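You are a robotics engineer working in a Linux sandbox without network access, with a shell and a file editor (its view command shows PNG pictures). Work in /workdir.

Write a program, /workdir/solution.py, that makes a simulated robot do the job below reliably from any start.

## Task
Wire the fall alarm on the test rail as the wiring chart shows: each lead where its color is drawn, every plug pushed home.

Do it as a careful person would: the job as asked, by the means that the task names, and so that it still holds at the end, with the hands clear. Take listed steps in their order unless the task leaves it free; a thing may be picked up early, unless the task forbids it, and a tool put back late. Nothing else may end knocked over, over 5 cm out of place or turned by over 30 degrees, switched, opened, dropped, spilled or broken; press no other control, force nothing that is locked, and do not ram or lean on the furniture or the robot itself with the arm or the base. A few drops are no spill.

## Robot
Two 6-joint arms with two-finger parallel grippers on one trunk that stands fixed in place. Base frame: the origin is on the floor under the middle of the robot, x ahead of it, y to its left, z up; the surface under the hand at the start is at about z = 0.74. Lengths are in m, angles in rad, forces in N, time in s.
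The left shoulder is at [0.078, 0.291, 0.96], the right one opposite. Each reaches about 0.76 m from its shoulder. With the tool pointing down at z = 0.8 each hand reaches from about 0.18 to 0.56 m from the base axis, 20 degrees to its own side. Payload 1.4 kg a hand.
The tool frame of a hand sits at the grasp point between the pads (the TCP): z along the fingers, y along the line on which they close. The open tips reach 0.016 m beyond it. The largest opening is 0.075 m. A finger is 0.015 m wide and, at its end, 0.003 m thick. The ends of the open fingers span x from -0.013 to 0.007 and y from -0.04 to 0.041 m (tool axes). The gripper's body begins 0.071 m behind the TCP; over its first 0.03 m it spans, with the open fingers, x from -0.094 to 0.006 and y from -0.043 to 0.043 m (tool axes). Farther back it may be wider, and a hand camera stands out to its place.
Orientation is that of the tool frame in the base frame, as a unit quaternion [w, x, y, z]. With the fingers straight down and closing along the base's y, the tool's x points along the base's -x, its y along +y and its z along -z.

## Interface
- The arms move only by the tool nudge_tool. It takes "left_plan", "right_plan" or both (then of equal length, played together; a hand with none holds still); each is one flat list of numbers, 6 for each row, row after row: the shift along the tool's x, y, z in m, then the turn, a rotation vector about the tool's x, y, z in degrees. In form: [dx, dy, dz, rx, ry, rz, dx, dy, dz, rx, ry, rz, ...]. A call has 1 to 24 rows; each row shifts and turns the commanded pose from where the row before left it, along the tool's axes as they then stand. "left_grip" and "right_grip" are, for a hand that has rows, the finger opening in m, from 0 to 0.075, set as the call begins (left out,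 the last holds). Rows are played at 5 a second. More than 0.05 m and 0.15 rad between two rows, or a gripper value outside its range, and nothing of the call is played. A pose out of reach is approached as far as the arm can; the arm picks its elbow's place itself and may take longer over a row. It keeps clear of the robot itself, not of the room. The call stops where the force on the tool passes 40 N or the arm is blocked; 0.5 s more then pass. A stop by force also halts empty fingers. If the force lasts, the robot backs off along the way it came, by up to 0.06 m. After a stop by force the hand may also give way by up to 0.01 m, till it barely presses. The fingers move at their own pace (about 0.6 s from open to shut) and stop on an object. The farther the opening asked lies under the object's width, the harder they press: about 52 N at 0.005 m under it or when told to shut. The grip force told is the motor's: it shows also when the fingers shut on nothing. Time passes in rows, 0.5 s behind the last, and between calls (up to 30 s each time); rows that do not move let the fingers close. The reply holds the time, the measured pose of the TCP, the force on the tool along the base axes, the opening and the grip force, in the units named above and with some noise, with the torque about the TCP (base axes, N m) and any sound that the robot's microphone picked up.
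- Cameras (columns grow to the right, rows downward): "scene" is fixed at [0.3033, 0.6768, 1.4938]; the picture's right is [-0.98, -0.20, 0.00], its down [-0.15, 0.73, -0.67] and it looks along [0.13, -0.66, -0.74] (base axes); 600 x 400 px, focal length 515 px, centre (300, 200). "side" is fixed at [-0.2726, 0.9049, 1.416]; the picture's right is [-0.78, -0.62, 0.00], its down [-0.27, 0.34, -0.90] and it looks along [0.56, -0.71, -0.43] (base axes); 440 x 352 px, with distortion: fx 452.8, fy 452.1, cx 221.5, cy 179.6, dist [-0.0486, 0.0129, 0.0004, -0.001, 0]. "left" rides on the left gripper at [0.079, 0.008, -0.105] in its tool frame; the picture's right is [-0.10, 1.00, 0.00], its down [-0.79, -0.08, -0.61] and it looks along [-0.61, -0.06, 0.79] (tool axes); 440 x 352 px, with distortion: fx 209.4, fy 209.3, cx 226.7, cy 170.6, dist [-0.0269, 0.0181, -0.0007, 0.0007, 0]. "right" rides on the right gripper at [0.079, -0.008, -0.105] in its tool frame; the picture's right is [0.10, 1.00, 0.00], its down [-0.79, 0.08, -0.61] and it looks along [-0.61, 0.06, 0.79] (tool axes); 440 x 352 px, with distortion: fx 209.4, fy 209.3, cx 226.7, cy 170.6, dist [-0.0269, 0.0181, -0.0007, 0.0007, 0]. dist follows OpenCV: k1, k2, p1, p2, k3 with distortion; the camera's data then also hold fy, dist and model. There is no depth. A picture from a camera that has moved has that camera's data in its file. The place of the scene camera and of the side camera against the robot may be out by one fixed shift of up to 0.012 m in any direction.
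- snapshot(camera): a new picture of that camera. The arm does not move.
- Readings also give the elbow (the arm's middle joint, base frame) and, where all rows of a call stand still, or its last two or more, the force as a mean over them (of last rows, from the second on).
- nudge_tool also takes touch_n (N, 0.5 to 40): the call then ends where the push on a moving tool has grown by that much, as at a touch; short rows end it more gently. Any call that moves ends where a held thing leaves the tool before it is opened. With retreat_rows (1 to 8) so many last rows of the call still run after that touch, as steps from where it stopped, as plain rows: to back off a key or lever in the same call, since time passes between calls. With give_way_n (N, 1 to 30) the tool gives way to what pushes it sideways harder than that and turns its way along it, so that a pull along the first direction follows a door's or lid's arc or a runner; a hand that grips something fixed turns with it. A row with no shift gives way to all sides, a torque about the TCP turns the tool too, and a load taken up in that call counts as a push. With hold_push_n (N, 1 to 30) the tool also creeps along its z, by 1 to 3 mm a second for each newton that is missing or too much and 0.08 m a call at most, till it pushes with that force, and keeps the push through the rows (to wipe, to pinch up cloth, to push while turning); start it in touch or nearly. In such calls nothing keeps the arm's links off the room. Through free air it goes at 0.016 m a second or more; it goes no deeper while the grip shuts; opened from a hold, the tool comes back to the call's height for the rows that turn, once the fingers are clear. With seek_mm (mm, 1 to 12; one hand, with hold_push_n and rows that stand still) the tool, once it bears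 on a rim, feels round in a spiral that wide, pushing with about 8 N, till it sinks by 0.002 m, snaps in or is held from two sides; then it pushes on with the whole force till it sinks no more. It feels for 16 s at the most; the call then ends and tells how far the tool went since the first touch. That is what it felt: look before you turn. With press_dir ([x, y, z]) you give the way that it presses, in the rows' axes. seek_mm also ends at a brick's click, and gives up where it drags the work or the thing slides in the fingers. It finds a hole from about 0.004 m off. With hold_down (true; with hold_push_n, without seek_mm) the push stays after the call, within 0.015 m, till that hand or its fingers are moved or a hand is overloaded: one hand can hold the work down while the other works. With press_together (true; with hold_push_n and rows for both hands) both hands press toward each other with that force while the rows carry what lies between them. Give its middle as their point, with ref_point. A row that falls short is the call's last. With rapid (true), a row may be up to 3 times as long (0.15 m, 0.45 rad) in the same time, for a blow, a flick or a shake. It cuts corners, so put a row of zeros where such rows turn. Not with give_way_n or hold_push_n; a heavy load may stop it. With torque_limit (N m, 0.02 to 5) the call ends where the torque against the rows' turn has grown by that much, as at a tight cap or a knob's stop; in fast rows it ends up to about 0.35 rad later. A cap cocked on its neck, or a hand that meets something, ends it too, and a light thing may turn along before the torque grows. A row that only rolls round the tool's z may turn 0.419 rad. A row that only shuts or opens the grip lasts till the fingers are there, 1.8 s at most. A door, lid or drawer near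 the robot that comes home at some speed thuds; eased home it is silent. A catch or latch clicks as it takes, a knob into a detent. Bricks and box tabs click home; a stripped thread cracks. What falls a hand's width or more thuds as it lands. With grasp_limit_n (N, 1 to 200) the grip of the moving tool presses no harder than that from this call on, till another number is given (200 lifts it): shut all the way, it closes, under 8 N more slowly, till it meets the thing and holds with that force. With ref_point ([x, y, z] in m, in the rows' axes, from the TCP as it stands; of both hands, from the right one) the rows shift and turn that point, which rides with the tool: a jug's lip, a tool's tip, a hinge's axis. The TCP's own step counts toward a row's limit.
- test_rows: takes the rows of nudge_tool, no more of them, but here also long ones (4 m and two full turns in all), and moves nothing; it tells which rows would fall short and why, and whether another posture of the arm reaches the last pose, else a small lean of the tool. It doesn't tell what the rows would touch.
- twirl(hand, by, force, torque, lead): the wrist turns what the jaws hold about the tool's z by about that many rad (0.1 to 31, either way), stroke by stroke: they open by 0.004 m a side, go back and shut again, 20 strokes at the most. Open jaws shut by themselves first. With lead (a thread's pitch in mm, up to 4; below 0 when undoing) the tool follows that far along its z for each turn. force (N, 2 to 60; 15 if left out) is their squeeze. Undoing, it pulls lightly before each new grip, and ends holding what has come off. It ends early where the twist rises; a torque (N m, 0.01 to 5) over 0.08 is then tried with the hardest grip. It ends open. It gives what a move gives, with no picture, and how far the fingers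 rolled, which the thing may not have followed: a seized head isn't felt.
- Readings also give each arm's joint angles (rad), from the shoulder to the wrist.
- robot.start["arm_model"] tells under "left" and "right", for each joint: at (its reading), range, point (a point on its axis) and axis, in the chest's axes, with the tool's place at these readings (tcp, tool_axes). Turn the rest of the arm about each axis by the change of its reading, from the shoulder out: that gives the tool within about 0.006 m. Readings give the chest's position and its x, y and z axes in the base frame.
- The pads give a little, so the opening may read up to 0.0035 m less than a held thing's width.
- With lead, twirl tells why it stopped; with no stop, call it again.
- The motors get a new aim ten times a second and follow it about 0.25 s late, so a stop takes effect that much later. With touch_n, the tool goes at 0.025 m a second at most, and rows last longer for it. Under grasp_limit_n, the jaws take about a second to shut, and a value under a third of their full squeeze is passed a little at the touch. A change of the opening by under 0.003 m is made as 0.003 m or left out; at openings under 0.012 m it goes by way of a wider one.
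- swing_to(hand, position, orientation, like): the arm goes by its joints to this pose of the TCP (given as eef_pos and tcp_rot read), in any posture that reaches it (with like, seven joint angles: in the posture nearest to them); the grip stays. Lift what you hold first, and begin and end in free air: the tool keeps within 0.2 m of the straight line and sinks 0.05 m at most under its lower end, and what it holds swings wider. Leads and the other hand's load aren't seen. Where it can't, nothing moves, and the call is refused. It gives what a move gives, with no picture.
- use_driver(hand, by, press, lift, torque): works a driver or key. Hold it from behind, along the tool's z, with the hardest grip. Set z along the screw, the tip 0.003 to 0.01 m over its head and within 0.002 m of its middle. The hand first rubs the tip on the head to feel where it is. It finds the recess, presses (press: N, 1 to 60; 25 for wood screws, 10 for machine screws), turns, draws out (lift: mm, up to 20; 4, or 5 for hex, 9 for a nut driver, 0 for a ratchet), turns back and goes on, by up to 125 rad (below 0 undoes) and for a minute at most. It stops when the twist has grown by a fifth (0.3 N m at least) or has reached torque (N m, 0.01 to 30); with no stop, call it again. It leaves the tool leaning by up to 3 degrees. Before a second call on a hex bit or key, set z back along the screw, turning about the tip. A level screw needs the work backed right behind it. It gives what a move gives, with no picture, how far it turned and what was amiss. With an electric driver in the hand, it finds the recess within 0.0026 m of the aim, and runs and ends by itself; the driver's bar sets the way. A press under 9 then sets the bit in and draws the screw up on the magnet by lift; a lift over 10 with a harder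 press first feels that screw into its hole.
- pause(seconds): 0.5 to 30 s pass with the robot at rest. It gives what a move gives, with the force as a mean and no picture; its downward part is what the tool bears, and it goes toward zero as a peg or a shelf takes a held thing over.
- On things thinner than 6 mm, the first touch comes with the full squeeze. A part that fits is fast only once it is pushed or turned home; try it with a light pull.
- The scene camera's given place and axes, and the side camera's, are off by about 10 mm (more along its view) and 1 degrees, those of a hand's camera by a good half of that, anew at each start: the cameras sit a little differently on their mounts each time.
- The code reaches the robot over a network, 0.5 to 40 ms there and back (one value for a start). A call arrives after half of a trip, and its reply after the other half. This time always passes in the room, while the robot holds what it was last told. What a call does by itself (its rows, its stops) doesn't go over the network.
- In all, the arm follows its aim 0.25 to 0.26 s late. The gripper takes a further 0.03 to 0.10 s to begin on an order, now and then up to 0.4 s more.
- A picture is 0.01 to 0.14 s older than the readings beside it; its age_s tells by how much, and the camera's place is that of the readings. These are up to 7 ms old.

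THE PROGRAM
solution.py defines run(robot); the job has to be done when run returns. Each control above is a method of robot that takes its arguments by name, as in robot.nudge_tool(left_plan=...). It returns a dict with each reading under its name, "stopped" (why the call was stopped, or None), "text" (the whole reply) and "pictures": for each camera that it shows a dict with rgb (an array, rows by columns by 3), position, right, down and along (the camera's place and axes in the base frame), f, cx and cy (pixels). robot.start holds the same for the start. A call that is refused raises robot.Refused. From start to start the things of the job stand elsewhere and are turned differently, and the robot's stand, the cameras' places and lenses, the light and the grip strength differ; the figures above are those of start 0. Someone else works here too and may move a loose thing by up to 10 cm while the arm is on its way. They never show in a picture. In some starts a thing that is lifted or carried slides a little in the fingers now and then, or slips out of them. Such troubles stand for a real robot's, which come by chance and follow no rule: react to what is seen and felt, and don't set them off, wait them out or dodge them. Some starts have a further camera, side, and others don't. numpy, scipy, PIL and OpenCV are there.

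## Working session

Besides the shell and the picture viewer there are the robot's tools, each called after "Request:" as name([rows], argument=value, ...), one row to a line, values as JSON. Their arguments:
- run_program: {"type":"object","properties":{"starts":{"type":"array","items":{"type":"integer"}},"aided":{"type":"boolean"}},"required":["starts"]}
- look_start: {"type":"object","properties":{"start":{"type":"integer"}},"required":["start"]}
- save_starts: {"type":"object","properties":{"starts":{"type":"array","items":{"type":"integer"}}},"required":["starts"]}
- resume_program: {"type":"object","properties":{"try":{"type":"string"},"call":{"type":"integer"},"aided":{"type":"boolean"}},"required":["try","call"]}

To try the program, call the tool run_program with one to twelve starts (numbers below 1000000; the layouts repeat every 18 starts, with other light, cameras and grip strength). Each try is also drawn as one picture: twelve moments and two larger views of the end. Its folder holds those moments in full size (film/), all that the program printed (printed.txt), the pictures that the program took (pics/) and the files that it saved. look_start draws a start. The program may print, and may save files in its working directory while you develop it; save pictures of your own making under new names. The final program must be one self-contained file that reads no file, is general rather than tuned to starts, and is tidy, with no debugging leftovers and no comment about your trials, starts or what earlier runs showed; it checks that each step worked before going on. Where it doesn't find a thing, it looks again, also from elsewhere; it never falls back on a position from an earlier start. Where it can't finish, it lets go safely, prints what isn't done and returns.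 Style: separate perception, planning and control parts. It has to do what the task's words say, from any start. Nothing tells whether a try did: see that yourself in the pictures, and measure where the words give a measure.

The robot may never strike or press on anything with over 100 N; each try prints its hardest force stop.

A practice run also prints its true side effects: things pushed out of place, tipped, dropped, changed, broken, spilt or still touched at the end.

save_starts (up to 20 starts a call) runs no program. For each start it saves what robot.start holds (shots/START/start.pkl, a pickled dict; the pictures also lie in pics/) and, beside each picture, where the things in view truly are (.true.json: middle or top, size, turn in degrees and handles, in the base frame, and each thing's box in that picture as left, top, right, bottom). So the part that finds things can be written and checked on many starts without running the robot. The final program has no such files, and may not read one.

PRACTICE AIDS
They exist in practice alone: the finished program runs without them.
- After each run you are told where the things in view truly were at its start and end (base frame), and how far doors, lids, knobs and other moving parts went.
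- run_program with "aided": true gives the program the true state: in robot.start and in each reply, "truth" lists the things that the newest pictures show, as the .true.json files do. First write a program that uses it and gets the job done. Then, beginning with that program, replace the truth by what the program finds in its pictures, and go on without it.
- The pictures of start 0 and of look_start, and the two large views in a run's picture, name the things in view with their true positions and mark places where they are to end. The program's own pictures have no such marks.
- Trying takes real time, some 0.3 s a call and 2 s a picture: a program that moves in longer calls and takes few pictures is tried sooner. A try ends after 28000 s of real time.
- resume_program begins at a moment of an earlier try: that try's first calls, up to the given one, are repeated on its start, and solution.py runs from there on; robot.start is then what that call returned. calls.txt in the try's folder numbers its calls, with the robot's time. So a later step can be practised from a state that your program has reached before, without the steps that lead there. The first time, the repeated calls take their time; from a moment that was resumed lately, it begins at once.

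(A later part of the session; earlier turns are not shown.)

```bash
cd /workdir; cat src/p3_chart.py src/p5_planning.py
```

```text
# ---- the chart -----------------------------------------------------------------------

def read_chart(view, rail):
    """The colours that the chart draws at the ten sockets, from left to right, or None.

    Below the drawn units a level line crosses one stroke for each socket, at known spacings.
    """
    cell, colours = 0.001, list(PIN_LENGTH)
    grid = front_grid(np.arange(0.5, -0.5, -cell), np.arange(0.25, -0.05, -2 * cell)) + rail[:3, 3] + [0.24, 0, 0]
    image, seen = view.sample(view.rgb, grid)
    seen &= view.sample(view.gripper_mask(3).astype(np.uint8), grid)[0] == 0
    image = cv2.GaussianBlur(image, (0, 0), sigmaX=1.0, sigmaY=1.5)
    paper = cv2.morphologyEx(image, cv2.MORPH_CLOSE, np.ones((1, 17), np.uint8))
    ink = cv2.blur(1 - image / np.maximum(paper, 1), (5, 1))
    strength = np.linalg.norm(ink, axis=2)
    inks = np.array([1 - np.minimum(np.divide(HUES.get(colour, (0, 0, 0)), 225), 1) for colour in colours])
    label = (ink @ (inks / np.linalg.norm(inks, axis=1, keepdims=True)).T).argmax(2)
    stroke = seen & (strength > 0.15) & (strength >= cv2.dilate(strength, np.ones((1, 15), np.uint8)))
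    label = cv2.dilate(np.where(stroke, label + 1, 0).astype(np.uint8), np.ones((1, 9), np.uint8))
    weights = np.r_[0, 11 ** np.arange(len(colours))].astype(np.int32)
    tally, votes = weights[label], Counter()
    for span, swivel in itertools.product(range(280, 460, 3), np.arange(-4, 5)):
        columns = np.round(CHART_SPACING * (1 + 0.03 * swivel * (1 - CHART_SPACING)) * span).astype(int)
        rows = np.round(8 - 3.5 * swivel * (CHART_SPACING - 0.5)).astype(int)
        total = sum(tally[row:row - 17, column:column - span - 1] for row, column in zip(rows, columns))
        for top, first in np.argwhere(total == 2 * weights.sum()):
            votes[tuple(colours[index - 1] for index in label[top + rows, first + columns])] += 1
    if not votes:
        return None
    order, count = votes.most_common(1)[0]
    return order if count >= 20 and count > 0.8 * sum(votes.values()) else None


# ---- what is known of the bench ------------------------------------------------------

FARTHEST_VIEW = 0.9


class Bench:
    """Which plugs and leads lie where on the table, and which plugs sit in their sockets."""

    def __init__(self, calibration):
        self.calibration = calibration
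        self.lying = []
        self.seated = {}        # socket: colour
        self.proud = {}         # socket: how far its plug stands out, where it is not known to be home
        self.leads = {colour: np.zeros(TABLE_GRID.shape[:2], np.float32) for colour in PIN_LENGTH}

    def socket(self, index):
        """Pose of a socket's mouth."""
        return self.calibration.rail() @ shift(0, SOCKET_Y[index], 0)

    def home(self, index):
        """Pose of a plug that is pushed home."""
        return self.socket(index) @ shift(-BODY_LENGTH / 2, 0, 0)

    def blockers(self):
        return [(plug_parts(), self.home(index)) for index in self.seated]

    def loose(self, colour):
        """How many plugs of this colour are not in a socket."""
        return 2 - list(self.seated.values()).count(colour)

    def hidden(self, view):
        mask = view.gripper_mask(2)
        for parts, frame in self.blockers():
            if place(inverse(view.pose), frame[:3, 3])[2] > 0.03:
                mask |= view.shadow(parts, frame, 3)
        return mask

    def note(self, view):
        """Take in the plugs and leads that a view shows on the table, and forget those that are gone."""
        view.hidden = self.hidden(view)
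        covered, seen = view.sample(view.hidden.astype(np.uint8), TABLE_GRID)
        sight = view.pose[:3, 3] - TABLE_GRID
        seen &= (covered == 0) & (sight[..., 2] > 0.6 * np.linalg.norm(sight, axis=-1))
        for colour, lead in self.leads.items():
            lead[seen] = view.sample(view.cover(colour), TABLE_GRID)[0][seen]
        for colour in filter(self.loose, PIN_LENGTH):
            known = [plug for plug in self.lying if plug.colour == colour and not is_gone(view, plug)]
            found = [plug for plug in find_lying_plugs(view, colour, self.calibration.rail())
                     if plug.range < FARTHEST_VIEW and not any(is_better_known(other, plug) for other in known)]
            kept = []
            for plug in sorted(found, key=doubt) + known:
                if all(distance(plug.pose, other.pose) > 0.015 for other in kept):
                    kept.append(plug)
            self.lying = [plug for plug in self.lying if plug.colour != colour] + kept[:self.loose(colour) + 1]

    def note_socket(self, view, socket, tolerance):
        """Take in whether a view shows a plug in this socket, and whether it stands out by more than the tolerance."""
        gap = measure_seated(view, self.seated[socket], self.home(socket))
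        log("   socket", socket, gap)  #DBG
        if gap is not None:
            self.proud.pop(socket, None)
            if gap == np.inf:
                del self.seated[socket]
            elif gap > tolerance:
                self.proud[socket] = gap

    def clutter(self, colour, points):
        """The share of these points that leads of other colours cover."""
        cells = np.round((points[:, :2] - TABLE_GRID[0, 0, :2]) / TABLE_CELL).astype(int)
        rows, columns = np.clip(cells, 0, np.array(TABLE_GRID.shape[:2]) - 1).T
        return sum(lead[rows, columns].mean() for other, lead in self.leads.items() if other != colour)

    def nearest(self, plug, reach):
        """The known plug that this one has most likely become, or None."""
        same = [other for other in self.lying if other.colour == plug.colour and distance(other.pose, plug.pose) < reach]
        return min(same, key=lambda other: distance(other.pose, plug.pose), default=None)

    def forget(self, plug):
        self.lying = [other for other in self.lying
                      if other.colour != plug.colour or distance(other.pose, plug.pose) > 0.015]


def doubt(plug):
    return plug.misfit + 0.3 * plug.range


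def is_better_known(known, seen):
    """Whether a new sight of a plug is a poorer one that tells nothing new."""
    return doubt(known) + 0.06 < doubt(seen) and distance(known.pose, seen.pose) < 0.025 * seen.range


def is_gone(view, plug):
    """Whether the view shows the place of a plug, but not the plug."""
    if viewing_range(view, plug.pose) > FARTHEST_VIEW or not view.inside(view.project(plug.pose[:3, 3]), 10):
        return False
    outline, hidden = view.shadow(plug_parts()[:1], plug.pose), view.hidden
    return hidden[outline].mean() < 0.3 and view.cover(plug.colour)[outline & ~hidden].mean() < 0.3


# ---- a plug in the fingers -----------------------------------------------------------

def between_pads(plug):
    """A plug's pose in the tool frame once the pads have squared it up."""
    along, across = plug[:3, 0] * [1, 0, 1], [0, np.sign(plug[1, 1]), 0]
    along /= np.linalg.norm(along)
    return pose(np.c_[along, across, np.cross(along, across)], plug[:3, 3] * [1, 0, 1])


def outline_support(view, colour, frame, shifts, hidden):
    """How much of a plug's outline the picture bears out, in pixels, for each of some shifts of the plug."""
    points, normals = outline_samples(view, frame)
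    pixels = view.project(place(frame, points + shifts[:, None])) - GLARE * normals

    def beside(image, offset):
        across = (pixels + offset * normals).astype(np.float32)
        return cv2.remap(image, across[..., 0], across[..., 1], cv2.INTER_LINEAR)

    light, cover = view.whiteness(), view.cover(colour)
    edge = np.clip((beside(light, 0.8) - beside(light, -0.8)) / 0.2, 0, 1)
    filled = np.where(normals[:, 1] < 0.3, beside(cover, -1.5) - 0.5, 0) - beside(cover, 1.5)
    return ((edge + filled) * (1 - beside(hidden.astype(np.float32), 0.8))).sum(1)


def measure_held(view, held):
    """The held plug in the tool frame. It has most likely stayed as it was, but may have slid or tipped."""
    frame, hidden = view.tool @ between_pads(held.pose), view.gripper_mask(0)
    along, up = np.meshgrid(np.arange(-6, 6.1, 2), np.arange(-9, 9.1, 0.4))
    shifts = np.c_[along.ravel(), 0 * up.ravel(), up.ravel()] / 1000
    slides = np.linalg.norm(shifts * [600, 0, 900], axis=1)
    found = []
    for pitch in np.arange(-24, 24.1, 1.0):
        support = outline_support(view, held.colour, frame @ spin(y=pitch), shifts, hidden)
        support -= np.minimum(slides ** 2, 6 + slides) + min(pitch ** 2, 10 + abs(pitch) / 3)
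        found.append((support.max(), frame @ spin(y=pitch) @ shift(*shifts[support.argmax()])))
    for start in (max(found, key=lambda entry: entry[0])[1], frame):
        best = fit_edges(view, Plug(held.colour, start), [0.0015, 0.0005, 0.001, 0.02, 0.012, 0.01], (1.5, 1.2))
        if best.misfit < 0.45:
            break
    return Plug(held.colour, inverse(view.tool) @ best.pose, best.misfit)


def shows_pin(view, held):
    """Whether the end of a held plug that faces the camera bears the bare pin, and not the tail."""
    frame = view.tool @ held.pose
    spot = view.shadow([pin_part(held.colour)], frame @ spin(z=180)) & view.shadow(plug_parts(), frame)
    spot = cv2.erode(spot.astype(np.uint8), disc(1)).astype(bool) & ~view.veiled(held.colour)
    log("   tail cover %.2f of %d" % (view.cover(held.colour)[spot].mean() if spot.any() else -1, spot.sum()))  #DBG
    return spot.sum() > 40 and view.cover(held.colour)[spot].mean() < 0.7


def measure_seated(view, colour, home):
    """How far a plug stands out from its home; infinite where it is not there, None where the view does not tell."""
    body, hidden = view.shadow(plug_parts()[:1], home), view.gripper_mask(0)
    if not view.inside(view.project(home[:3, 3]), 20) or hidden[body].mean() > 0.4:
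        return None
    gaps = np.arange(-0.003, PIN_LENGTH[colour], 0.0005)
    shifts = np.array([[-gap, side, 0] for gap in gaps for side in (-0.001, 0, 0.001)])
    gap = -shifts[outline_support(view, colour, home, shifts, hidden).argmax(), 0]
    body = view.shadow(plug_parts()[:1], home @ shift(-gap, 0, 0))
    log("   seated? gap %.1f fill %.2f range %.2f" % (gap * 1e3, view.cover(colour)[body & ~hidden].mean(), viewing_range(view, home)))  #DBG
    return gap if view.cover(colour)[body & ~hidden].mean() > 0.3 else np.inf


def tip_of(plug):
    return plug.pose @ shift(BODY_LENGTH / 2 + PIN_LENGTH[plug.colour], 0, 0)


# ======================================================================================
# Planning
# ======================================================================================

PICK_OPENING = 0.027
WORK_TILT = 40          # the fingers point forward by this much, so that the palm passes over the units
GRIP_BACK = 0.002       # the fingertips close this far behind the body's middle, to stay clear of the units
FLATTEST_TILT = 44      # any more, and the camera would touch the table
HOVER = 0.045           # height above a grasp from which the hand looks and comes down
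CARRY_Z = 0.818         # a plug carried this high passes over the seated ones
RUN_IN = 0.055          # length of the straight way to a socket's mouth
LEAD_REACH = 0.30       # how far from its seated mate a plug may be put down


def hand_pose(position, yaw=0.0, tilt=0.0, lean=0.0):
    """Tool pose with the fingers down, tilted toward the heading and leaning about it (degrees)."""
    return shift(*position) @ spin(z=yaw) @ spin(x=lean) @ spin(y=-tilt) @ spin(y=180)


def hand_points(opening):
    """Points on the outside of the fingers, the palm and the camera (tool frame)."""
    zs = np.linspace(FINGER[-1, 0], FINGER[0, 0], 16)
    near, far, thick = (np.interp(zs, FINGER[::-1, 0], xs[::-1]) for xs in (FINGER[:, 1], FINGER_BACK, FINGER[:, 3]))
    fingers = [np.c_[x, side * (opening / 2 + y), zs] for side in (1, -1)
               for x, y in ((near, thick), ((near + far) / 2, 0.6 * thick), (far, np.minimum(thick, 0.004)))]
    palm = [ring(z, 1.0, 16)[:, [1, 2, 0]] * [0.051, 0.045, 1] + [-0.044, 0, 0] for z in (-0.066, -0.09, -0.12, -0.16)]
    camera = corners([0.059, -0.026, -0.128], [0.099, 0.026, -0.088])
    return np.vstack(fingers + palm + [camera])


def plug_points(colour):
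    half = np.array([BODY_LENGTH, BODY_WIDTH, BODY_WIDTH]) / 2
    return np.vstack([corners(-half, half), [half[0] + PIN_LENGTH[colour], 0, 0]])


def laid_flat(plug):
    """The pose of a plug that is put straight down on the table."""
    return shift(*plug[:2, 3], LYING_Z) @ spin(z=heading(plug))


def box_distance(points, low, high):
    """Least distance of points from a box; below zero where some are inside."""
    beyond = np.maximum(np.subtract(low, points), np.subtract(points, high))
    return (np.linalg.norm(np.maximum(beyond, 0), axis=-1) + np.minimum(beyond.max(-1), 0)).min()


@dataclass(frozen=True)
class Grip:
    """A way to take a lying plug by its sides."""
    hand: str
    tilt: float = WORK_TILT
    lean: float = 0.0
    flip: float = 0.0       # 180 where the fingers point at the plug's tail
    along: float = 0.0      # how far from the body's middle toward the pin the fingertips close

    @property
    def fit_for_work(self):
        return self.tilt == WORK_TILT and not self.flip and not self.along

    def tool(self, plug, opening, height=0.0):
        """Tool pose with the fingertips round the plug and just clear of the table, or that much farther back."""
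        frame = upright(plug) @ shift(self.along, 0, 0) @ spin(z=self.flip)
        tilt = min(self.tilt, FLATTEST_TILT - np.degrees(np.arcsin(frame[2, 0])))
        frame = frame @ spin(x=self.lean)
        tool = hand_pose([-GRIP_BACK * self.fit_for_work, 0, 0], tilt=tilt) @ shift(*-FINGER_TIP)
        half = np.array([FINGER[0, 1], opening / 2 + FINGER[0, 3], 0])
        lowest = place(frame @ tool, FINGER_TIP + corners(-half, half))[:, 2].min()
        floor = TABLE_Z + np.clip(frame[2, 3] - LYING_Z, -0.002, np.inf if self.fit_for_work else 0.001)
        floor += 0.0025 * max(1 - abs(self.lean) / 20, 0.2)
        return frame @ shift(0, 0, height + (floor - lowest) / frame[2, 2]) @ tool


class Planner:
    """Chooses plugs, grips, resting places and routes."""

    UNIT_DEPTH = 0.07
    DOME = ([0.005, -0.305, 0], [0.055, -0.255, 0.09])
    STAND = ([-0.3, -0.45, 0.0], [0.17, 0.45, 0.92])

    def __init__(self, calibration, bench):
        self.calibration, self.bench = calibration, bench
        self.dice = np.random.default_rng(0)

    def clearance(self, points):
        """Least distance of points from the units, the seated plugs and the robot's stand."""
        boxes = [([0, middle - width / 2, -0.05], [self.UNIT_DEPTH, middle + width / 2, top])
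                 for middle, width, top in UNITS] + [self.DOME]
        boxes += [([-BODY_LENGTH - TAIL_LENGTH, SOCKET_Y[index] - 0.008, -0.008], [0, SOCKET_Y[index] + 0.008, 0.008])
                  for index in self.bench.seated]
        low, high = np.array(boxes).transpose(1, 0, 2)[:, :, None]
        return min(box_distance(place(inverse(self.calibration.rail()), points), low, high),
                   box_distance(points, *self.STAND))

    def lead_clearance(self, points):
        """Least distance of points from the stiff stretch of lead behind each seated plug."""
        local = place(inverse(self.calibration.rail()), points)
        return min((box_distance(local, [-0.068, y - 0.006, -0.015], [-0.04, y + 0.006, 0.003])
                    for y in SOCKET_Y[list(self.bench.seated)]), default=np.inf)

    def reach(self, hand, tool, margin=0.06):
        """Joint angles for a tool pose well inside the arm's range, or None."""
        joints, reached = self.calibration.joints_for(hand, tool, self.calibration.chains[hand].zero, margin)
        return joints if reached and joints[2] > 0.85 else None

    # ---- which plug, which hand ----

    def next_job(self, wiring, setbacks):
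        """The plug and socket to join next: plugs near the rail first, before seated ones hang over them."""
        to_rail = inverse(self.calibration.rail())

        def cost(job):
            plug, socket = job
            others = [place(to_rail, other.pose[:3, 3]) for other in self.bench.lying if other is not plug]
            covered = sum(np.clip(1.6 + x / 0.08, 0, 1) * np.clip(2 - abs(y - SOCKET_Y[socket]) / 0.035, 0, 1)
                          for x, y, _ in others)
            return (-10 * place(to_rail, plug.pose[:3, 3])[0] + 0.5 * covered + 2 * doubt(plug)
                    + 0.5 * distance(plug.pose, self.bench.socket(socket)) + 0.6 * len(setbacks(plug)))

        return min(((plug, socket) for plug in self.bench.lying for socket, colour in enumerate(wiring)
                    if colour == plug.colour and socket not in self.bench.seated), key=cost, default=None)

    def plugging_hands(self, socket):
        """The hands that can push a plug into this socket, the nearer one first."""
        hands = HANDS if self.bench.socket(socket)[1, 3] > 0 else HANDS[::-1]
        tool = self.bench.home(socket) @ hand_pose([-0.009, 0, 0.011], tilt=WORK_TILT)
        return [hands[0]] + [hand for hand in hands[1:] if self.reach(hand, tool) is not None]

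    def can_push(self, hand, held, socket):
        """Whether a hand can push the plug at least most of the way in, as it now holds it."""
        tool = self.bench.home(socket) @ shift(-PIN_LENGTH[held.colour] / 4, 0, 0) @ inverse(held.pose)
        return (held.pose[2, 0] > 0 and self.reach(hand, tool, 0.03) is not None
                and self.clearance(place(tool, hand_points(BODY_WIDTH))) > 0
                and place(tool, hand_points(BODY_WIDTH))[:, 2].min() > TABLE_Z + 0.005)

    def grip_room(self, grip, plug, margin=0.06):
        """How much room the hand has as it takes the plug this way; far below zero where it is out of reach."""
        tools = [grip.tool(plug, PICK_OPENING, height) for height in (0, HOVER / 2, HOVER)]
        points = np.vstack([place(tool, hand_points(PICK_OPENING)) for tool in tools])
        room = self.clearance(points)
        if room > -0.01 and all(self.reach(grip.hand, tool, margin) is not None for tool in tools[::2]):
            return min(room, max(self.lead_clearance(points), 0) + 0.0025)
        return -1.0

    def choose_grip(self, plug, hands, setbacks):
        """The best grip on a plug, if possible one in which one of these hands can push it in at once.

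        A plug with a lead across its body is better taken by its pin. After setbacks, other grips get their turn.
        """
        tangled = sum(isinstance(failure, Tangled) for failure in setbacks) % 3 > 0
        by_pin = BODY_LENGTH / 2 + PIN_LENGTH[plug.colour] / 2 + 0.003
        places = {0.0: 8 * tangled, by_pin: 4 - 4 * tangled, -0.012: 5}

        def trouble(grip):
            ready = grip.fit_for_work and grip.hand in hands
            detour = 3 + grip.flip / 60 + (grip.tilt / 20 if grip.along else abs(grip.tilt - 20) / 80)
            return (grip.lean / 8) ** 2 / 2 + places[grip.along] + (0 if ready else detour)

        grips = [Grip(*choice) for choice in itertools.product(
            dict.fromkeys([*hands, *HANDS]), (WORK_TILT, 20, 0), (0, 6, -6, 12, -12, 17, -17, 22, -22, 28, -28),
            (0, 180), places)]
        costs = {grip: trouble(grip) + 4 * max(len(setbacks) - 1, 0) * self.dice.random() for grip in grips}
        best, least = None, np.inf
        for grip in sorted(grips, key=costs.get):
            if costs[grip] >= least:
                break
            room = self.grip_room(grip, plug.pose)
            total = costs[grip] + (max(0.006 - room, 0) / 0.0015) ** 2
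            if room > -0.002 and total < least:
                best, least = grip, total
        return best

    def leaning_grips(self, grip, plug):
        """Like grips for a plug that stands on an edge, with the hand leaning to either side."""
        roll = (np.degrees(np.arctan2(plug[2, 1], plug[2, 2])) + 45) % 90 - 45
        first = np.copysign(19, -roll if grip.flip else roll)
        grips = [replace(grip, lean=lean) for lean in (first, -first) if abs(lean - grip.lean) > 8]
        return [other for other in grips if self.grip_room(other, plug, margin=0) > 0.001]

    def lookout_over(self, hand, plug):
        """A tool pose from which the camera looks steeply down on a plug."""
        for tilt in (3, 15, 30, 45):
            tool = hand_pose(plug.pose[:3, 3], yaw=0, tilt=tilt) @ shift(0, 0, -0.14)
            tool[2, 3] = max(tool[2, 3], TABLE_Z + 0.145)
            if self.reach(hand, tool) is not None:
                break
        return tool

    def resting_place(self, hand, tool, held, taker):
        """Where a hand can lay its plug so that the taker finds it easy to pick up for pushing in."""
        rail, plug = self.calibration.rail(), Plug(held.colour, laid_flat(tool @ held.pose))
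        mates = [self.bench.home(index) for index, colour in self.bench.seated.items() if colour == plug.colour]
        mates = mates or [other.pose for other in self.bench.lying if other.colour == plug.colour]

        footprint = np.array(list(itertools.product(np.arange(-0.03, 0.046, 0.004), np.arange(-0.016, 0.02, 0.008), [0])))

        def cost(rest):
            crowd = sum(max(1 - distance(rest, other.pose) / 0.08, 0) for other in self.bench.lying)
            stretch = sum(max(distance(rest, mate) - LEAD_REACH, 0) for mate in mates)
            return (3 * distance(rest, plug.pose) + abs(wrap(heading(rest) - heading(plug.pose))) / 200
                    + abs(heading(rest)) / 150 + 6 * crowd + 40 * stretch + 0.1 * self.dice.random()
                    + 5 * self.bench.clutter(plug.colour, place(rest, footprint)))

        rests = [shift(*place(rail, [x, y, 0])[:2], LYING_Z) @ spin(z=angle) for x in (-0.085, -0.11, -0.14, -0.17)
                 for y in np.arange(-0.42, 0.4, 0.03) for angle in range(-180, 180, 15)]
        second_best = None
        for rest in sorted(rests, key=cost)[:600]:
            tool = rest @ inverse(held.pose)
            if (self.clearance(place(tool, hand_points(PICK_OPENING))) > 0.012
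                    and all(self.reach(hand, shift(0, 0, height) @ tool) is not None for height in (0, HOVER))):
                if all(self.grip_room(Grip(taker), rest @ spin(z=swing)) > 0.006 for swing in (-25, 25)):
                    return rest
                if second_best is None:
                    second_best = rest
        return plug.pose if second_best is None else second_best

    # ---- routes ----

    def straight(self, hand, start, end):
        """Joint path on which the TCP runs straight between two postures."""
        first, last = (self.calibration.tool(hand, joints) for joints in (start, end))
        count = int(np.ceil(max(distance(first, last) / 0.04, np.abs(end - start).max() / 0.2, 1)))
        path = []
        for share in np.arange(1, count) / count:
            joints = start + (end - start) * share
            tool = self.calibration.tool(hand, joints)
            tool[:3, 3] = first[:3, 3] + (last[:3, 3] - first[:3, 3]) * share
            on_line, reached = self.calibration.joints_for(hand, tool, joints)
            path.append(on_line if reached else joints)
        return path + [end]

    def route(self, hand, start, goal, points):
        """Joint path to a tool pose that keeps these points of the hand clear of the rail and the table."""
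        def solve(tool):
            return self.calibration.joints_for(hand, tool, self.calibration.chains[hand].zero)[0]

        def room(postures):
            swept = np.vstack([place(self.calibration.tool(hand, joints), points) for joints in postures])
            return min(self.clearance(swept), swept[:, 2].min() - TABLE_Z - 0.035)

        ends, end = [self.calibration.tool(hand, start), goal], solve(goal)
        wanted = min(0.018, room([start, end]) - 0.002)
        best = None
        for back, rise in ((0, None), (0, 0.0), (0.03, 0.0), (0, 0.04), (0.05, 0.04), (0.02, 0.09), (0.02, 0.15)):
            top = max(tool[2, 3] for tool in ends) + (rise or 0)
            vias = [] if rise is None else [solve(shift(-back, 0, top - tool[2, 3]) @ tool) for tool in ends]
            stops = [start, *vias, end]
            path = [joints for pair in zip(stops, stops[1:]) for joints in self.straight(hand, *pair)]
            found = room([between for a, b in zip([start] + path, path) for between in ((a + b) / 2, b)])
            if best is None or found > best[0]:
                best = found, path
            if found >= wanted:
                break
        return best[1]
```

```bash
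cd /workdir; cat src/p6_control.py; sed -n 1,230p src/p7_job.py
```

```text
# ======================================================================================
# Control
# ======================================================================================

class Arm:
    """Moves one arm along joint paths and makes up for the friction of its soft joints."""

    SLACK = np.radians([0.15, 0.85, 0.6, 0.85, 0.6, 0.55])     # how far each joint trails its command
    FINE = np.radians([0.03, 0.04, 0.05, 0.08, 0.1, 0.15])    # smaller errors of a joint are left alone
    JERK = np.radians([0.05, 0.12, 0.12, 0.17, 0.2, 0.25])    # how far a sticking joint may miss a small step
    STIFFNESS = np.array([80, 80, 80, 10, 10, 10])            # N m / rad
    LASTING_FORCE = 21                                        # a harder push is soon stopped as blocked
    MAX_ROWS = 24

    def __init__(self, robot, hand, calibration):
        self.robot, self.hand, self.calibration = robot, hand, calibration
        self.chain = calibration.chains[hand]
        self.side = np.zeros(6)         # the way each joint was last driven
        self.snapped = False            # whether a catch has been heard to take
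        self.read(robot.start)
        self.commanded = self.joints    # where the last move left the command

    def read(self, reply):
        joints = np.array(reply[f"{self.hand}_joint angles"])[Chain.JOINTS]
        tool, slope = self.chain.slopes(joints)
        slope, rounding = slope[:3], np.array(reply[f"{self.hand}_eef_pos"]) - tool[:3, 3]
        self.joints = joints + slope.T @ np.linalg.solve(slope @ slope.T + 0.04 * np.eye(3), rounding)
        self.width = reply[f"{self.hand}_grip_width"]
        self.force = np.array(reply.get(f"{self.hand}_mean force", reply[f"{self.hand}_wrist_force"]))  #DBG
        self.reply = reply  #DBG

    def tool(self):
        return self.calibration.tool(self.hand, self.joints)

    def joints_for(self, tool):
        return self.calibration.joints_for(self.hand, tool, self.joints)[0]

    def command(self):
        """The joints' present command in free air, as the readings tell it."""
        return self.joints + self.SLACK * self.side

    def rows(self, start, end, pace):
        """The rows that lead the command from one set of joint angles to another."""
        for count in itertools.count(1):
            poses = [self.chain.forward(start + (end - start) * i / count) for i in range(count + 1)]
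            rows = np.array([difference(a, b) for a, b in zip(poses, poses[1:])])
            if np.linalg.norm(rows[:, :3], axis=1).max() < pace and np.linalg.norm(rows[:, 3:], axis=1).max() < 0.14:
                return list(rows)

    def play(self, commands, pace=0.04, still=4, opening=None):
        """Lead the command through these joint angles, the first being where it stands. False if stopped."""
        rows = [row for pair in zip(commands, commands[1:]) for row in self.rows(*pair, pace)] + [np.zeros(6)] * still
        grip = {} if opening is None else {f"{self.hand}_grip": float(opening)}
        for first in range(0, len(rows), self.MAX_ROWS):
            plan = np.array(rows[first:first + self.MAX_ROWS]) * np.repeat([1, 180 / np.pi], 3)
            try:
                reply = self.robot.nudge_tool(**{f"{self.hand}_plan": plan.ravel().tolist()}, **grip)
            except self.robot.Refused as refusal:
                raise Failure(f"a move was refused: {refusal}") from refusal
            self.read(reply)
            self.snapped |= any(sound in str(reply.get("heard")) for sound in ("snap", "click"))
            if reply.get("heard"): log("   heard", reply["heard"])  #DBG
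            if reply["stopped"]:
                log("   STOP", self.hand, reply["stopped"][:70], self.force)  #DBG
                self.side, self.commanded = np.zeros(6), self.joints
                return False
        self.commanded = commands[-1]
        return True

    def follow(self, path, **options):
        """Bring the joints along a path of joint angles. False if stopped."""
        commands, aim = [self.command()], self.joints
        for joints in path:
            moves = np.abs(joints - aim) > self.FINE
            self.side = np.where(moves, np.sign(joints - aim), self.side)
            aim = np.where(moves, joints, aim)
            commands.append(aim + self.SLACK * self.side)
        return self.play(commands, **options)

    def line(self, goal, start=None):
        """Joint path of a straight move of the true tool."""
        start = self.tool() if start is None else start
        span = difference(start, goal)
        count = int(np.ceil(max(np.linalg.norm(span[:3]) / 0.025, np.linalg.norm(span[3:]) / 0.1, 1e-9)))
        path = [self.joints]
        for i in range(count):
            path.append(self.calibration.joints_for(self.hand, start @ step(span * (i + 1) / count), path[-1])[0])
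        return path[1:]

    def small_step(self, goal, point, tolerances):
        """Joint angles that best bring a frame on the tool to its goal, sparing joints that would jerk."""
        frame = self.tool() @ point
        _, points, axes = self.chain.walk(self.joints)
        slope = np.vstack([np.cross(axes, frame[:3, 3] - points) @ frame[:3, :3], axes @ frame[:3, :3]]).reshape(2, 6, 3)
        slope = np.hstack(slope).T / tolerances[:, None]
        error = difference(frame, goal) / tolerances
        best = error @ error, np.zeros(6)
        for used in map(np.array, itertools.product((False, True), repeat=6)):
            change = np.linalg.pinv(slope * used) @ error
            jerk = self.JERK * used * np.where(change * self.side > 0, 1, 2)
            cost = ((slope @ change - error) ** 2).sum() + ((slope * jerk) ** 2).sum()
            best = min(best, (cost, change), key=lambda entry: entry[0])
        return self.joints + best[1]

    def stroke(self, start, point, direction, feed, force, down):
        """Feed the tool from a pose along a direction, while a point of it presses ahead and down (N).

        The soft wrist takes up the whole force first, and the stiff joints then sweep from behind to
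        ahead. The other way round, the push would pass beside the pin and wedge it. False if stopped.
        """
        def ahead(way):
            return self.joints_for(shift(*way * direction) @ start)

        tool, points, axes = self.chain.walk(self.calibration.true_joints(self.hand, self.joints))
        levers = place(tool, point) - points
        brace = np.cross(axes, levers) @ (direction * force - levers[3] / levers[3, 2] * down) / self.STIFFNESS
        change = ahead(0.01) - ahead(0)
        self.side = np.where(np.abs(change) > self.FINE, np.sign(change), 0)
        slack, brief = self.SLACK * self.side, force > self.LASTING_FORCE
        behind = [ahead(-0.003) - slack + brace] * (1 if brief else 2)
        sweep = [ahead(way) + slack + brace for way in np.linspace(-0.003, feed + 0.003, 2 if brief else 9)]
        return self.play([self.commanded, *behind, *sweep, ahead(feed / 2)], still=2)

    def relax(self):
        """Stop pressing on what the tool touches."""
        self.play([self.commanded, self.joints], still=0)
        self.side = np.zeros(6)

    def grip(self, opening):
        return self.play([self.commanded], still=3, opening=opening)

    def picture(self):
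        return View(self.hand, self.robot.snapshot(camera=self.hand)["pictures"][self.hand], self.joints, self.width)


class Worker:
    """One arm with its camera, and what it can do with a plug."""

    # Where the pin aims, beside and above the socket's middle, on each try.
    AIMS = np.array([[0, 0], [0, 0], [0, 2], [0, -2], [2, 0], [-2, 0]]) / 1000
    # Forces ahead and down (N), stroke after stroke.
    STROKES = ((8, 3), (20, 6), (20, 10), (20, 15), (20, 10), (27, 12), (33, 14))
    LAST_STROKE = (17, 6)
    TOLERANCES = np.r_[0.003, 0.0007, 0.0007, np.radians([3, 1, 1])]
    HOME_GAP = 0.0018       # the pictures cannot tell a smaller gap from none
    EMPTY = 0.002           # fingers that shut farther than this hold nothing

    def __init__(self, arm, bench, planner):
        self.arm, self.hand, self.bench, self.planner = arm, arm.hand, bench, planner
        self.calibration = arm.calibration
        self.held = None        # the plug in the fingers, in the tool frame

    # ---- moving and looking ----

    def travel(self, goal, opening=None):
        """Go to a tool pose by a way through free air."""
        points = hand_points(max(self.arm.width, opening or 0))
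        if self.held:
            points = np.vstack([points, place(self.held.pose, plug_points(self.held.colour))])
        for _ in range(1 if self.held else 2):
            if self.arm.follow(self.planner.route(self.hand, self.arm.joints, goal, points), opening=opening, still=5):
                return
            self.check_grip()
        raise Failure(f"the {self.hand} arm is blocked")

    def move(self, goal, **options):
        """Go straight to a tool pose."""
        if not self.arm.follow(self.arm.line(goal), **options):
            self.check_grip()
            raise Failure(f"the {self.hand} arm was stopped")

    def look(self):
        view, blockers = self.arm.picture(), self.bench.blockers()
        if self.held:
            blockers.append((plug_parts() + [pin_part(self.held.colour)], self.arm.tool() @ self.held.pose))
        before = self.arm.tool()  #DBG
        self.calibration.locate(view, blockers)
        view.hidden = self.bench.hidden(view)
        log("   look", self.hand, len(view.marks), difference(before, self.arm.tool()) * S)  #DBG
        return view

    def check_grip(self):
        if self.held and self.arm.width < self.EMPTY:
            self.held = None
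            raise Failure("the plug has slipped out")

    def check_held(self):
        """Measure the plug in the fingers anew."""
        self.check_grip()
        view = self.look()
        before = self.held  #DBG
        self.held = measure_held(view, self.held)
        log("   held", difference(before.pose, self.held.pose) * S, "misfit %.2f width %.4f" % (self.held.misfit, self.arm.width))  #DBG
        return view

    def tip_from(self, frame):
        """Where the tip of the held plug is, as a step from a frame."""
        return difference(frame, self.arm.tool() @ tip_of(self.held))

    def tool_for(self, tip):
        return tip @ inverse(tip_of(self.held))

    def can_push(self, socket):
        return self.arm.width > BODY_WIDTH - 0.003 and self.planner.can_push(self.hand, self.held, socket)

    # ---- picking up and laying down ----

    def look_over(self, plug):
        """Look steeply down on a plug. Gives the plug as it lies now, and the view."""
        self.travel(self.planner.lookout_over(self.hand, plug), PICK_OPENING)
        view = self.look()
        self.bench.note(view)
        seen = self.bench.nearest(plug, 0.04)
        if seen is None:
            raise Failure("the plug is no longer where it was")
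        return seen, view

    def pick_up(self, plug, grip, overview):
        """Take a lying plug and lift it. With the view from above, the one from its end tells its height and slope."""
        self.travel(grip.tool(plug.pose, PICK_OPENING, HOVER), PICK_OPENING)
        view = self.look()
        self.calibration.settle(overview)
        self.bench.forget(plug)
        seen = fit_resting([overview, view], plug)
        log("   seen", difference(plug.pose, seen.pose) * S, "misfit %.2f" % seen.misfit)  #DBG
        if seen.misfit > 0.3 or self.planner.grip_room(grip, seen.pose, margin=0) < -0.004:
            self.bench.note(view)
            raise Failure("the plug does not lie as it seemed to")
        plug = self.take(seen, grip, view)
        self.move(grip.tool(plug.pose, PICK_OPENING, max(CARRY_Z - plug.pose[2, 3], HOVER)), pace=0.02)
        view = self.check_held()
        if grip.fit_for_work and shows_pin(view, self.held):
            log("   REVERSED")  #DBG
            self.held.pose = self.held.pose @ spin(z=180)

    def take(self, guess, grip, view):
        """Come down on a plug, watching it on the way, and close the fingers. Gives it as it lay."""
        above = self.arm.tool()
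        try:
            self.move(grip.tool(refine(view, guess).pose, PICK_OPENING, 0.022), pace=0.01)
            plug = refine(self.look(), guess)
            for height in (0.018, 0.016):
                error = difference(self.arm.tool(), grip.tool(plug.pose, PICK_OPENING, height))
                if abs(error[1]) > 0.002 or np.linalg.norm(error[3:]) > 0.04:
                    log("   correct", error * S)  #DBG
                    self.move(self.arm.tool() @ step(error), pace=0.004, still=3)
            self.move(grip.tool(plug.pose, PICK_OPENING), pace=0.004)
            plug = refine(self.look(), plug)
            log("   hand off", (inverse(plug.pose) @ self.arm.tool() - inverse(plug.pose) @ grip.tool(plug.pose, PICK_OPENING))[:3, 3] * 1e3)  #DBG
            self.sink(plug, grip)
            self.close_on(plug, grip)
        except Failure:
            self.arm.grip(PICK_OPENING)
            self.move(above, pace=0.02)
            self.bench.note(self.look())
            raise
        return plug

    def sink(self, plug, grip):
        """Make sure that the fingertips reach down to the plug's axis."""
        gap = self.arm.tool()[2, 3] - grip.tool(plug.pose, BODY_WIDTH)[2, 3]
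        if gap > 0.0015:
            self.move(shift(0, 0, -min(gap, 0.006)) @ self.arm.tool(), still=2)
        if place(self.arm.tool(), FINGER_TIP)[2] > plug.pose[2, 3] + 0.002:
            raise Tangled("the fingers are held up")

    def close_on(self, plug, grip):
        """Shut the fingers on a plug. Where they jam on its edges, lean the hand and shut them again."""
        for other in [grip] + self.planner.leaning_grips(grip, plug.pose):
            if other is not grip:
                log("   lean", other.lean)  #DBG
                self.arm.grip(PICK_OPENING)
                self.move(other.tool(plug.pose, PICK_OPENING), pace=0.004, still=2)
            held = Plug(plug.colour, between_pads(inverse(self.arm.tool()) @ plug.pose))
            self.arm.grip(0)
            log("   closed %.4f" % self.arm.width, held.pose[:3, 3] * 1e3)  #DBG
            if self.arm.width < (self.EMPTY if grip.along else BODY_WIDTH - 0.003):
                raise Failure("the fingers have missed the plug")
            if self.arm.width < BODY_WIDTH:
                self.held = held
                return
        raise Tangled("the fingers do not close flat on the plug")

    def lay_down(self, taker):
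        """Put the held plug down on the table, where the hand named will find it easy to take."""
        rest = self.planner.resting_place(self.hand, self.arm.tool(), self.held, taker)
        log("  lay down at", place(inverse(self.calibration.rail()), rest[:3, 3]) * 1e3, heading(rest))  #DBG
        try:
            self.travel(shift(0, 0, CARRY_Z - LYING_Z) @ rest @ inverse(self.held.pose))
        except Failure:
            if not self.held:
                raise
            rest = laid_flat(self.arm.tool() @ self.held.pose)
        self.check_held()
        tool = rest @ inverse(self.held.pose)
        lowest = place(tool, hand_points(PICK_OPENING))[:, 2].min()
        tool = shift(0, 0, max(TABLE_Z + 0.002 - lowest, 0.001)) @ tool
        if self.arm.follow(self.arm.line(shift(0, 0, 0.015) @ tool), pace=0.015, still=0):
            self.arm.follow(self.arm.line(tool), pace=0.004)
        self.bench.lying.append(Plug(self.held.colour, rest, 0.1, 0.5))
        self.bench.note(self.let_go(shift(0, 0, HOVER + 0.015)))

    def let_go(self, away):
        """Open the fingers, shift the hand away and look at what it has left."""
        self.held = None
        self.arm.grip(PICK_OPENING)
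        self.move(away @ self.arm.tool(), pace=0.02)
        return self.look()

    # ---- plugging in ----

    def plug_in(self, socket):
        """Carry the held plug to its socket, push it home and let go."""
        mouth = self.bench.socket(socket)
        self.travel(self.tool_for(shift(0, 0, CARRY_Z - mouth[2, 3]) @ mouth @ shift(-RUN_IN, 0, 0)))
        for aim in self.AIMS:
            self.check_held()
            if not self.can_push(socket):
                raise Failure("the plug has moved in the fingers")
            self.line_up(socket, aim)
            if self.push(socket) or not self.draw_back(socket):
                return self.leave(socket, self.HOME_GAP if self.arm.snapped else -np.inf)
        raise Failure("the plug does not find its socket")

    def press_home(self, socket):
        """Take hold of a plug that stands out of its socket, and push it again."""
        plug = Plug(self.bench.seated[socket], self.bench.home(socket) @ shift(-self.bench.proud[socket], 0, 0))
        grip = Grip(self.hand)
        self.travel(shift(-0.012, 0, HOVER) @ grip.tool(plug.pose, PICK_OPENING), PICK_OPENING)
        self.take(plug, grip, self.look())
        self.push(socket)
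        self.leave(socket, self.HOME_GAP if self.arm.snapped else self.HOME_GAP / 2)

    def line_up(self, socket, aim):
        """Lead the pin along the socket's axis, measuring and correcting, until its tip has entered."""
        def mouth(depth):
            return self.bench.socket(socket) @ shift(depth, *aim)

        def creep(depth, **options):
            self.arm.follow([self.arm.small_step(mouth(depth), tip_of(self.held), self.TOLERANCES)], **options)
            log("   at", depth, self.tip_from(mouth(0)) * S, self.arm.force)  #DBG

        self.move(self.tool_for(mouth(-RUN_IN)), pace=0.02, still=0)
        self.move(self.tool_for(mouth(-0.030)), pace=0.012)
        log("   at -28", self.tip_from(mouth(0)) * S)  #DBG
        for depth in (-0.021, -0.014, -0.009, -0.006, -0.005, -0.004):
            if depth in (-0.021, -0.009):
                self.check_held()
            error = self.tip_from(mouth(0))
            if error[0] > -0.010 and np.hypot(*error[1:3]) < 0.0008:
                break
            creep(depth, pace=0.004, still=3)
        self.check_grip()
        creep(min(0.006, PIN_LENGTH[self.held.colour] / 3), pace=0.0012, still=1)

    def stroke(self, mouth, feed, force, down):
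        """One stroke along a socket's axis; with a feed below zero it pulls. False if stopped."""
        depth, beside = self.tip_from(mouth)[:2]
        free = self.arm.stroke(self.tool_for(mouth @ shift(depth, beside, 0)), tip_of(self.held)[:3, 3],
                               mouth[:3, 0] * np.sign(feed), abs(feed), force, down)
        log("   push", force, down, self.tip_from(mouth) * S, "room %.1f" % (1e3 * self.planner.clearance(place(self.arm.tool(), hand_points(BODY_WIDTH)))))  #DBG
        self.check_grip()
        return free
```

```bash
cd /workdir; sed -n 230,460p src/p7_job.py
```

```text
        return free

    def push(self, socket):
        """Push the pin in, harder from stroke to stroke, until it snaps. False where it may have missed the hole."""
        mouth, length = self.bench.socket(socket), PIN_LENGTH[self.held.colour]
        self.arm.snapped = False
        least = length / 3 - 0.003
        for forces in self.STROKES:
            free = self.stroke(mouth, np.clip(length - 0.002 - self.tip_from(mouth)[0], 0.004, 0.012), *forces)
            if self.arm.snapped:
                self.stroke(mouth, 0.003, *self.LAST_STROKE)
                return True
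            tip = self.tip_from(mouth)
            if tip[0] < least or np.hypot(*tip[1:3]) > 0.006:
                return False
            least = max(least, 0.005)
            if not free and self.planner.clearance(place(self.arm.tool(), hand_points(BODY_WIDTH))) < 0.003:
                break
        return self.tip_from(mouth)[0] > 0.004 + length / 3

    def draw_back(self, socket):
        """Take the pin back from a socket, out of it if need be. False where it sticks fast."""
        mouth = self.bench.socket(socket)
        for force in (4, 12, 20, 20, 26):
            if self.tip_from(mouth)[0] > 0.002:
                self.stroke(mouth, -0.012, force, 0)
        if self.tip_from(mouth)[0] > 0.004:
            return False
        self.arm.relax()
        self.move(shift(*-mouth[:3, 0] * (RUN_IN + self.tip_from(mouth)[0])) @ self.arm.tool(), pace=0.01)
        return True

    def leave(self, socket, tolerance):
        """Let go of a plug in a socket, and see whether it is home."""
        self.arm.relax()
        self.bench.seated[socket] = self.held.colour
        if not self.arm.snapped:
            self.bench.proud[socket] = PIN_LENGTH[self.held.colour] - self.tip_from(self.bench.socket(socket))[0]
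        log("  left", socket, "snapped" if self.arm.snapped else "NOT SNAPPED")  #DBG
        view = self.let_go(shift(-0.012, 0, HOVER))
        self.bench.note_socket(view, socket, tolerance)
        self.bench.note(view)


# ======================================================================================
# The job
# ======================================================================================

class Job:
    """Finds the rail, the chart and the plugs, and then joins one plug after the other to its socket."""

    SIDE = {"left": 1, "right": -1}
    # Places of the TCP: x, y to the hand's own side, z, tilt.
    PARKED = (0.27, 0.42, 1.0, 0)
    LOOKOUTS = [(0.34, 0.15, 0.93, 25), (0.34, 0.04, 0.93, 25), (0.29, 0.10, 0.92, 0),
                (0.29, 0.33, 0.92, 0), (0.34, 0.32, 0.93, 25)]
    SPARE_LOOKOUTS = [(0.36, 0.20, 0.92, 35), (0.36, 0.10, 0.92, 35), (0.33, 0.0, 0.95, 30), (0.31, 0.24, 0.94, 18)]
    WIDE_SEARCH = dict(reach=(0.14, 0.04), depths=np.arange(-0.07, 0.071, 0.01), rolls=(-4, -2, 0, 2, 4),
                       yaws=(-8, -4, 0, 4, 8))
    NARROW_SEARCH = dict(reach=(0.02, 0.02), depths=(-0.01, 0, 0.01), rolls=(-1.5, 0, 1.5), yaws=(0,))
    MOST_STEPS, MOST_PRESSES = 90, 3

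    def __init__(self, robot):
        self.calibration = Calibration(robot.start, {hand: Chain(robot.start, hand) for hand in HANDS})
        self.bench = Bench(self.calibration)
        self.planner = Planner(self.calibration, self.bench)
        self.workers = {hand: Worker(Arm(robot, hand, self.calibration), self.bench, self.planner) for hand in HANDS}
        self.wiring = None
        self.parked = set()
        self.failures = []          # each with the plug that it befell
        self.presses = Counter()    # socket: how often its plug has been pushed again

    def lookout(self, hand, x, y, z, tilt):
        return hand_pose([x, self.SIDE[hand] * y, z], tilt=tilt)

    def park(self, hand):
        if hand not in self.parked:
            self.workers[hand].travel(self.lookout(hand, *self.PARKED))
            self.parked.add(hand)

    def use(self, hand):
        """The worker of this hand, with the other one out of its way."""
        self.park(HANDS[1 - HANDS.index(hand)])
        self.parked.discard(hand)
        return self.workers[hand]

    # ---- getting to know the bench ----

    def survey(self):
        """Gauge both arms on the rail, read the chart and find the plugs."""
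        views = []
        for hand in HANDS:
            views += self.find_rail(self.use(hand))
            self.wiring = self.wiring or self.find_wiring(self.workers[hand])
        if not self.wiring:
            raise Failure("the wiring chart cannot be read")
        for view in views:
            self.calibration.settle(view)
            self.bench.note(view)

    def find_rail(self, worker):
        """Look about until the rail has been found in two pictures at least. Gives all the views taken."""
        views, located = [], 0
        for lookouts in (self.LOOKOUTS, self.SPARE_LOOKOUTS):
            for lookout in lookouts:
                worker.move(self.lookout(worker.hand, *lookout), opening=WIDE_OPEN, still=5)
                views.append(worker.arm.picture())
            self.calibration.find_mount(views)
            for view in sorted(views[-len(lookouts):], key=lambda view: -view.read_pose[0, 2]):
                search = (self.WIDE_SEARCH, self.NARROW_SEARCH, self.NARROW_SEARCH, None)[min(located, 3)]
                located += self.calibration.locate(view, search=search)
            log("survey", worker.hand, [len(view.marks) for view in views], self.calibration.state[:4] * 1000)  #DBG
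            if located >= 2:
                return views
        raise Failure(f"the {worker.hand} hand's camera does not find the rail")

    def find_wiring(self, worker):
        for y, z, tilt in ((0.12, 1.02, 46), (0.03, 1.0, 52), (0.2, 1.04, 42)):
            worker.travel(self.lookout(worker.hand, self.calibration.rail()[0, 3] - 0.08, y, z, tilt))
            wiring = read_chart(worker.look(), self.calibration.rail())
            log("chart", wiring)  #DBG
            if wiring:
                return wiring
        return None

    def setbacks(self, plug):
        """What has gone wrong with a plug at the place where it now lies."""
        return [failure for failure, other in self.failures
                if other.colour == plug.colour and distance(other.pose, plug.pose) < 0.03]

    def next_job(self):
        """The plug and socket to join next. Where none is known, or only a hopeless one, the table is searched."""
        job = self.planner.next_job(self.wiring, self.setbacks)
        hands = sorted(HANDS, key=lambda hand: hand in self.parked)
        for hand, lookout in itertools.product(hands, self.LOOKOUTS + self.SPARE_LOOKOUTS * (job is None)):
            if job and len(self.setbacks(job[0])) % 4 != 3:
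                break
            worker = self.use(hand)
            worker.travel(self.lookout(hand, *lookout), WIDE_OPEN)
            self.bench.note(worker.look())
            job = self.planner.next_job(self.wiring, self.setbacks)
        return job

    def inspect(self):
        """Look at every socket once more."""
        for hand in sorted(HANDS, key=lambda hand: hand in self.parked):
            worker, rail = self.use(hand), self.calibration.rail()
            for y in (0.11, 0.32):
                worker.travel(hand_pose(place(rail, [-0.06, self.SIDE[hand] * y, 0.13]), tilt=10), WIDE_OPEN)
                view = worker.look()
                for socket in list(self.bench.seated):
                    if abs(SOCKET_Y[socket] - self.SIDE[hand] * y) < 0.1:
                        self.bench.note_socket(view, socket, worker.HOME_GAP)

    # ---- the whole ----

    def join(self, plug, socket):
        """One step toward getting this plug into this socket."""
        hands = self.planner.plugging_hands(socket)
        grip = self.planner.choose_grip(plug, hands, self.setbacks(plug))
        log("JOIN", plug.colour, socket, place(inverse(self.calibration.rail()), plug.pose[:3, 3]) * 1e3, "%.0f" % heading(plug.pose), "t=%.0f" % max(w.arm.reply["clock"] for w in self.workers.values()))  #DBG
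        plug, overview = self.use(grip.hand if grip else HANDS[int(plug.pose[1, 3] < 0)]).look_over(plug)
        grip = self.planner.choose_grip(plug, hands, self.setbacks(plug))
        log("  over", place(inverse(self.calibration.rail()), plug.pose[:3, 3]) * 1e3, "%.0f misfit %.2f" % (heading(plug.pose), plug.misfit), grip and tuple(vars(grip).values()))  #DBG
        if grip is None:
            raise Failure("the plug is out of reach")
        worker = self.use(grip.hand)
        try:
            worker.pick_up(plug, grip, overview)
            if grip.hand in hands and not grip.along and worker.can_push(socket):
                worker.plug_in(socket)
        finally:
            if worker.held:
                worker.lay_down(hands[0])

    def press_again(self, socket):
        self.presses[socket] += 1
        log("PRESS", socket, self.bench.proud[socket])  #DBG
        hands = self.planner.plugging_hands(socket)
        self.use(hands[(self.presses[socket] - 1) % len(hands)]).press_home(socket)

    def to_press(self):
        return [socket for socket in self.bench.proud if self.presses[socket] < self.MOST_PRESSES]

    def work(self):
        self.survey()
        for _ in range(self.MOST_STEPS):
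            job = None
            try:
                if self.to_press():
                    self.press_again(self.to_press()[0])
                elif len(self.bench.seated) < len(SOCKET_Y):
                    job = self.next_job()
                    if job is None:
                        return
                    self.join(*job)
                else:
                    self.inspect()
                    if len(self.bench.seated) == len(SOCKET_Y) and not self.to_press():
                        return
            except (Failure, np.linalg.LinAlgError, cv2.error) as failure:
                log("FAILURE", failure)  #DBG
                if job:
                    self.failures.append((failure, job[0]))

    def left_to_do(self):
        """What is not done, in words."""
        return [f"the plug in socket {socket + 1} is not home" if socket in self.bench.seated
                else f"socket {socket + 1} has no plug" for socket in range(len(SOCKET_Y))
                if socket not in self.bench.seated or socket in self.bench.proud]

    def withdraw(self):
        for hand, worker in self.workers.items():
            if worker.held:
                worker.let_go(shift(-0.012, 0, HOVER))
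            self.park(hand)


def run(robot):
    job = Job(robot)
    for task in (job.work, job.withdraw):
        try:
            task()
        except Failure as failure:
            print("Stopped:", failure)
    if job.left_to_do():
        print("Not done:", "; ".join(job.left_to_do()))
    print("failures", [(str(f)[-22:], p.colour) for f, p in job.failures], dict(job.presses), "t=%.0f" % max(w.arm.reply["clock"] for w in job.workers.values()))  #DBG
```

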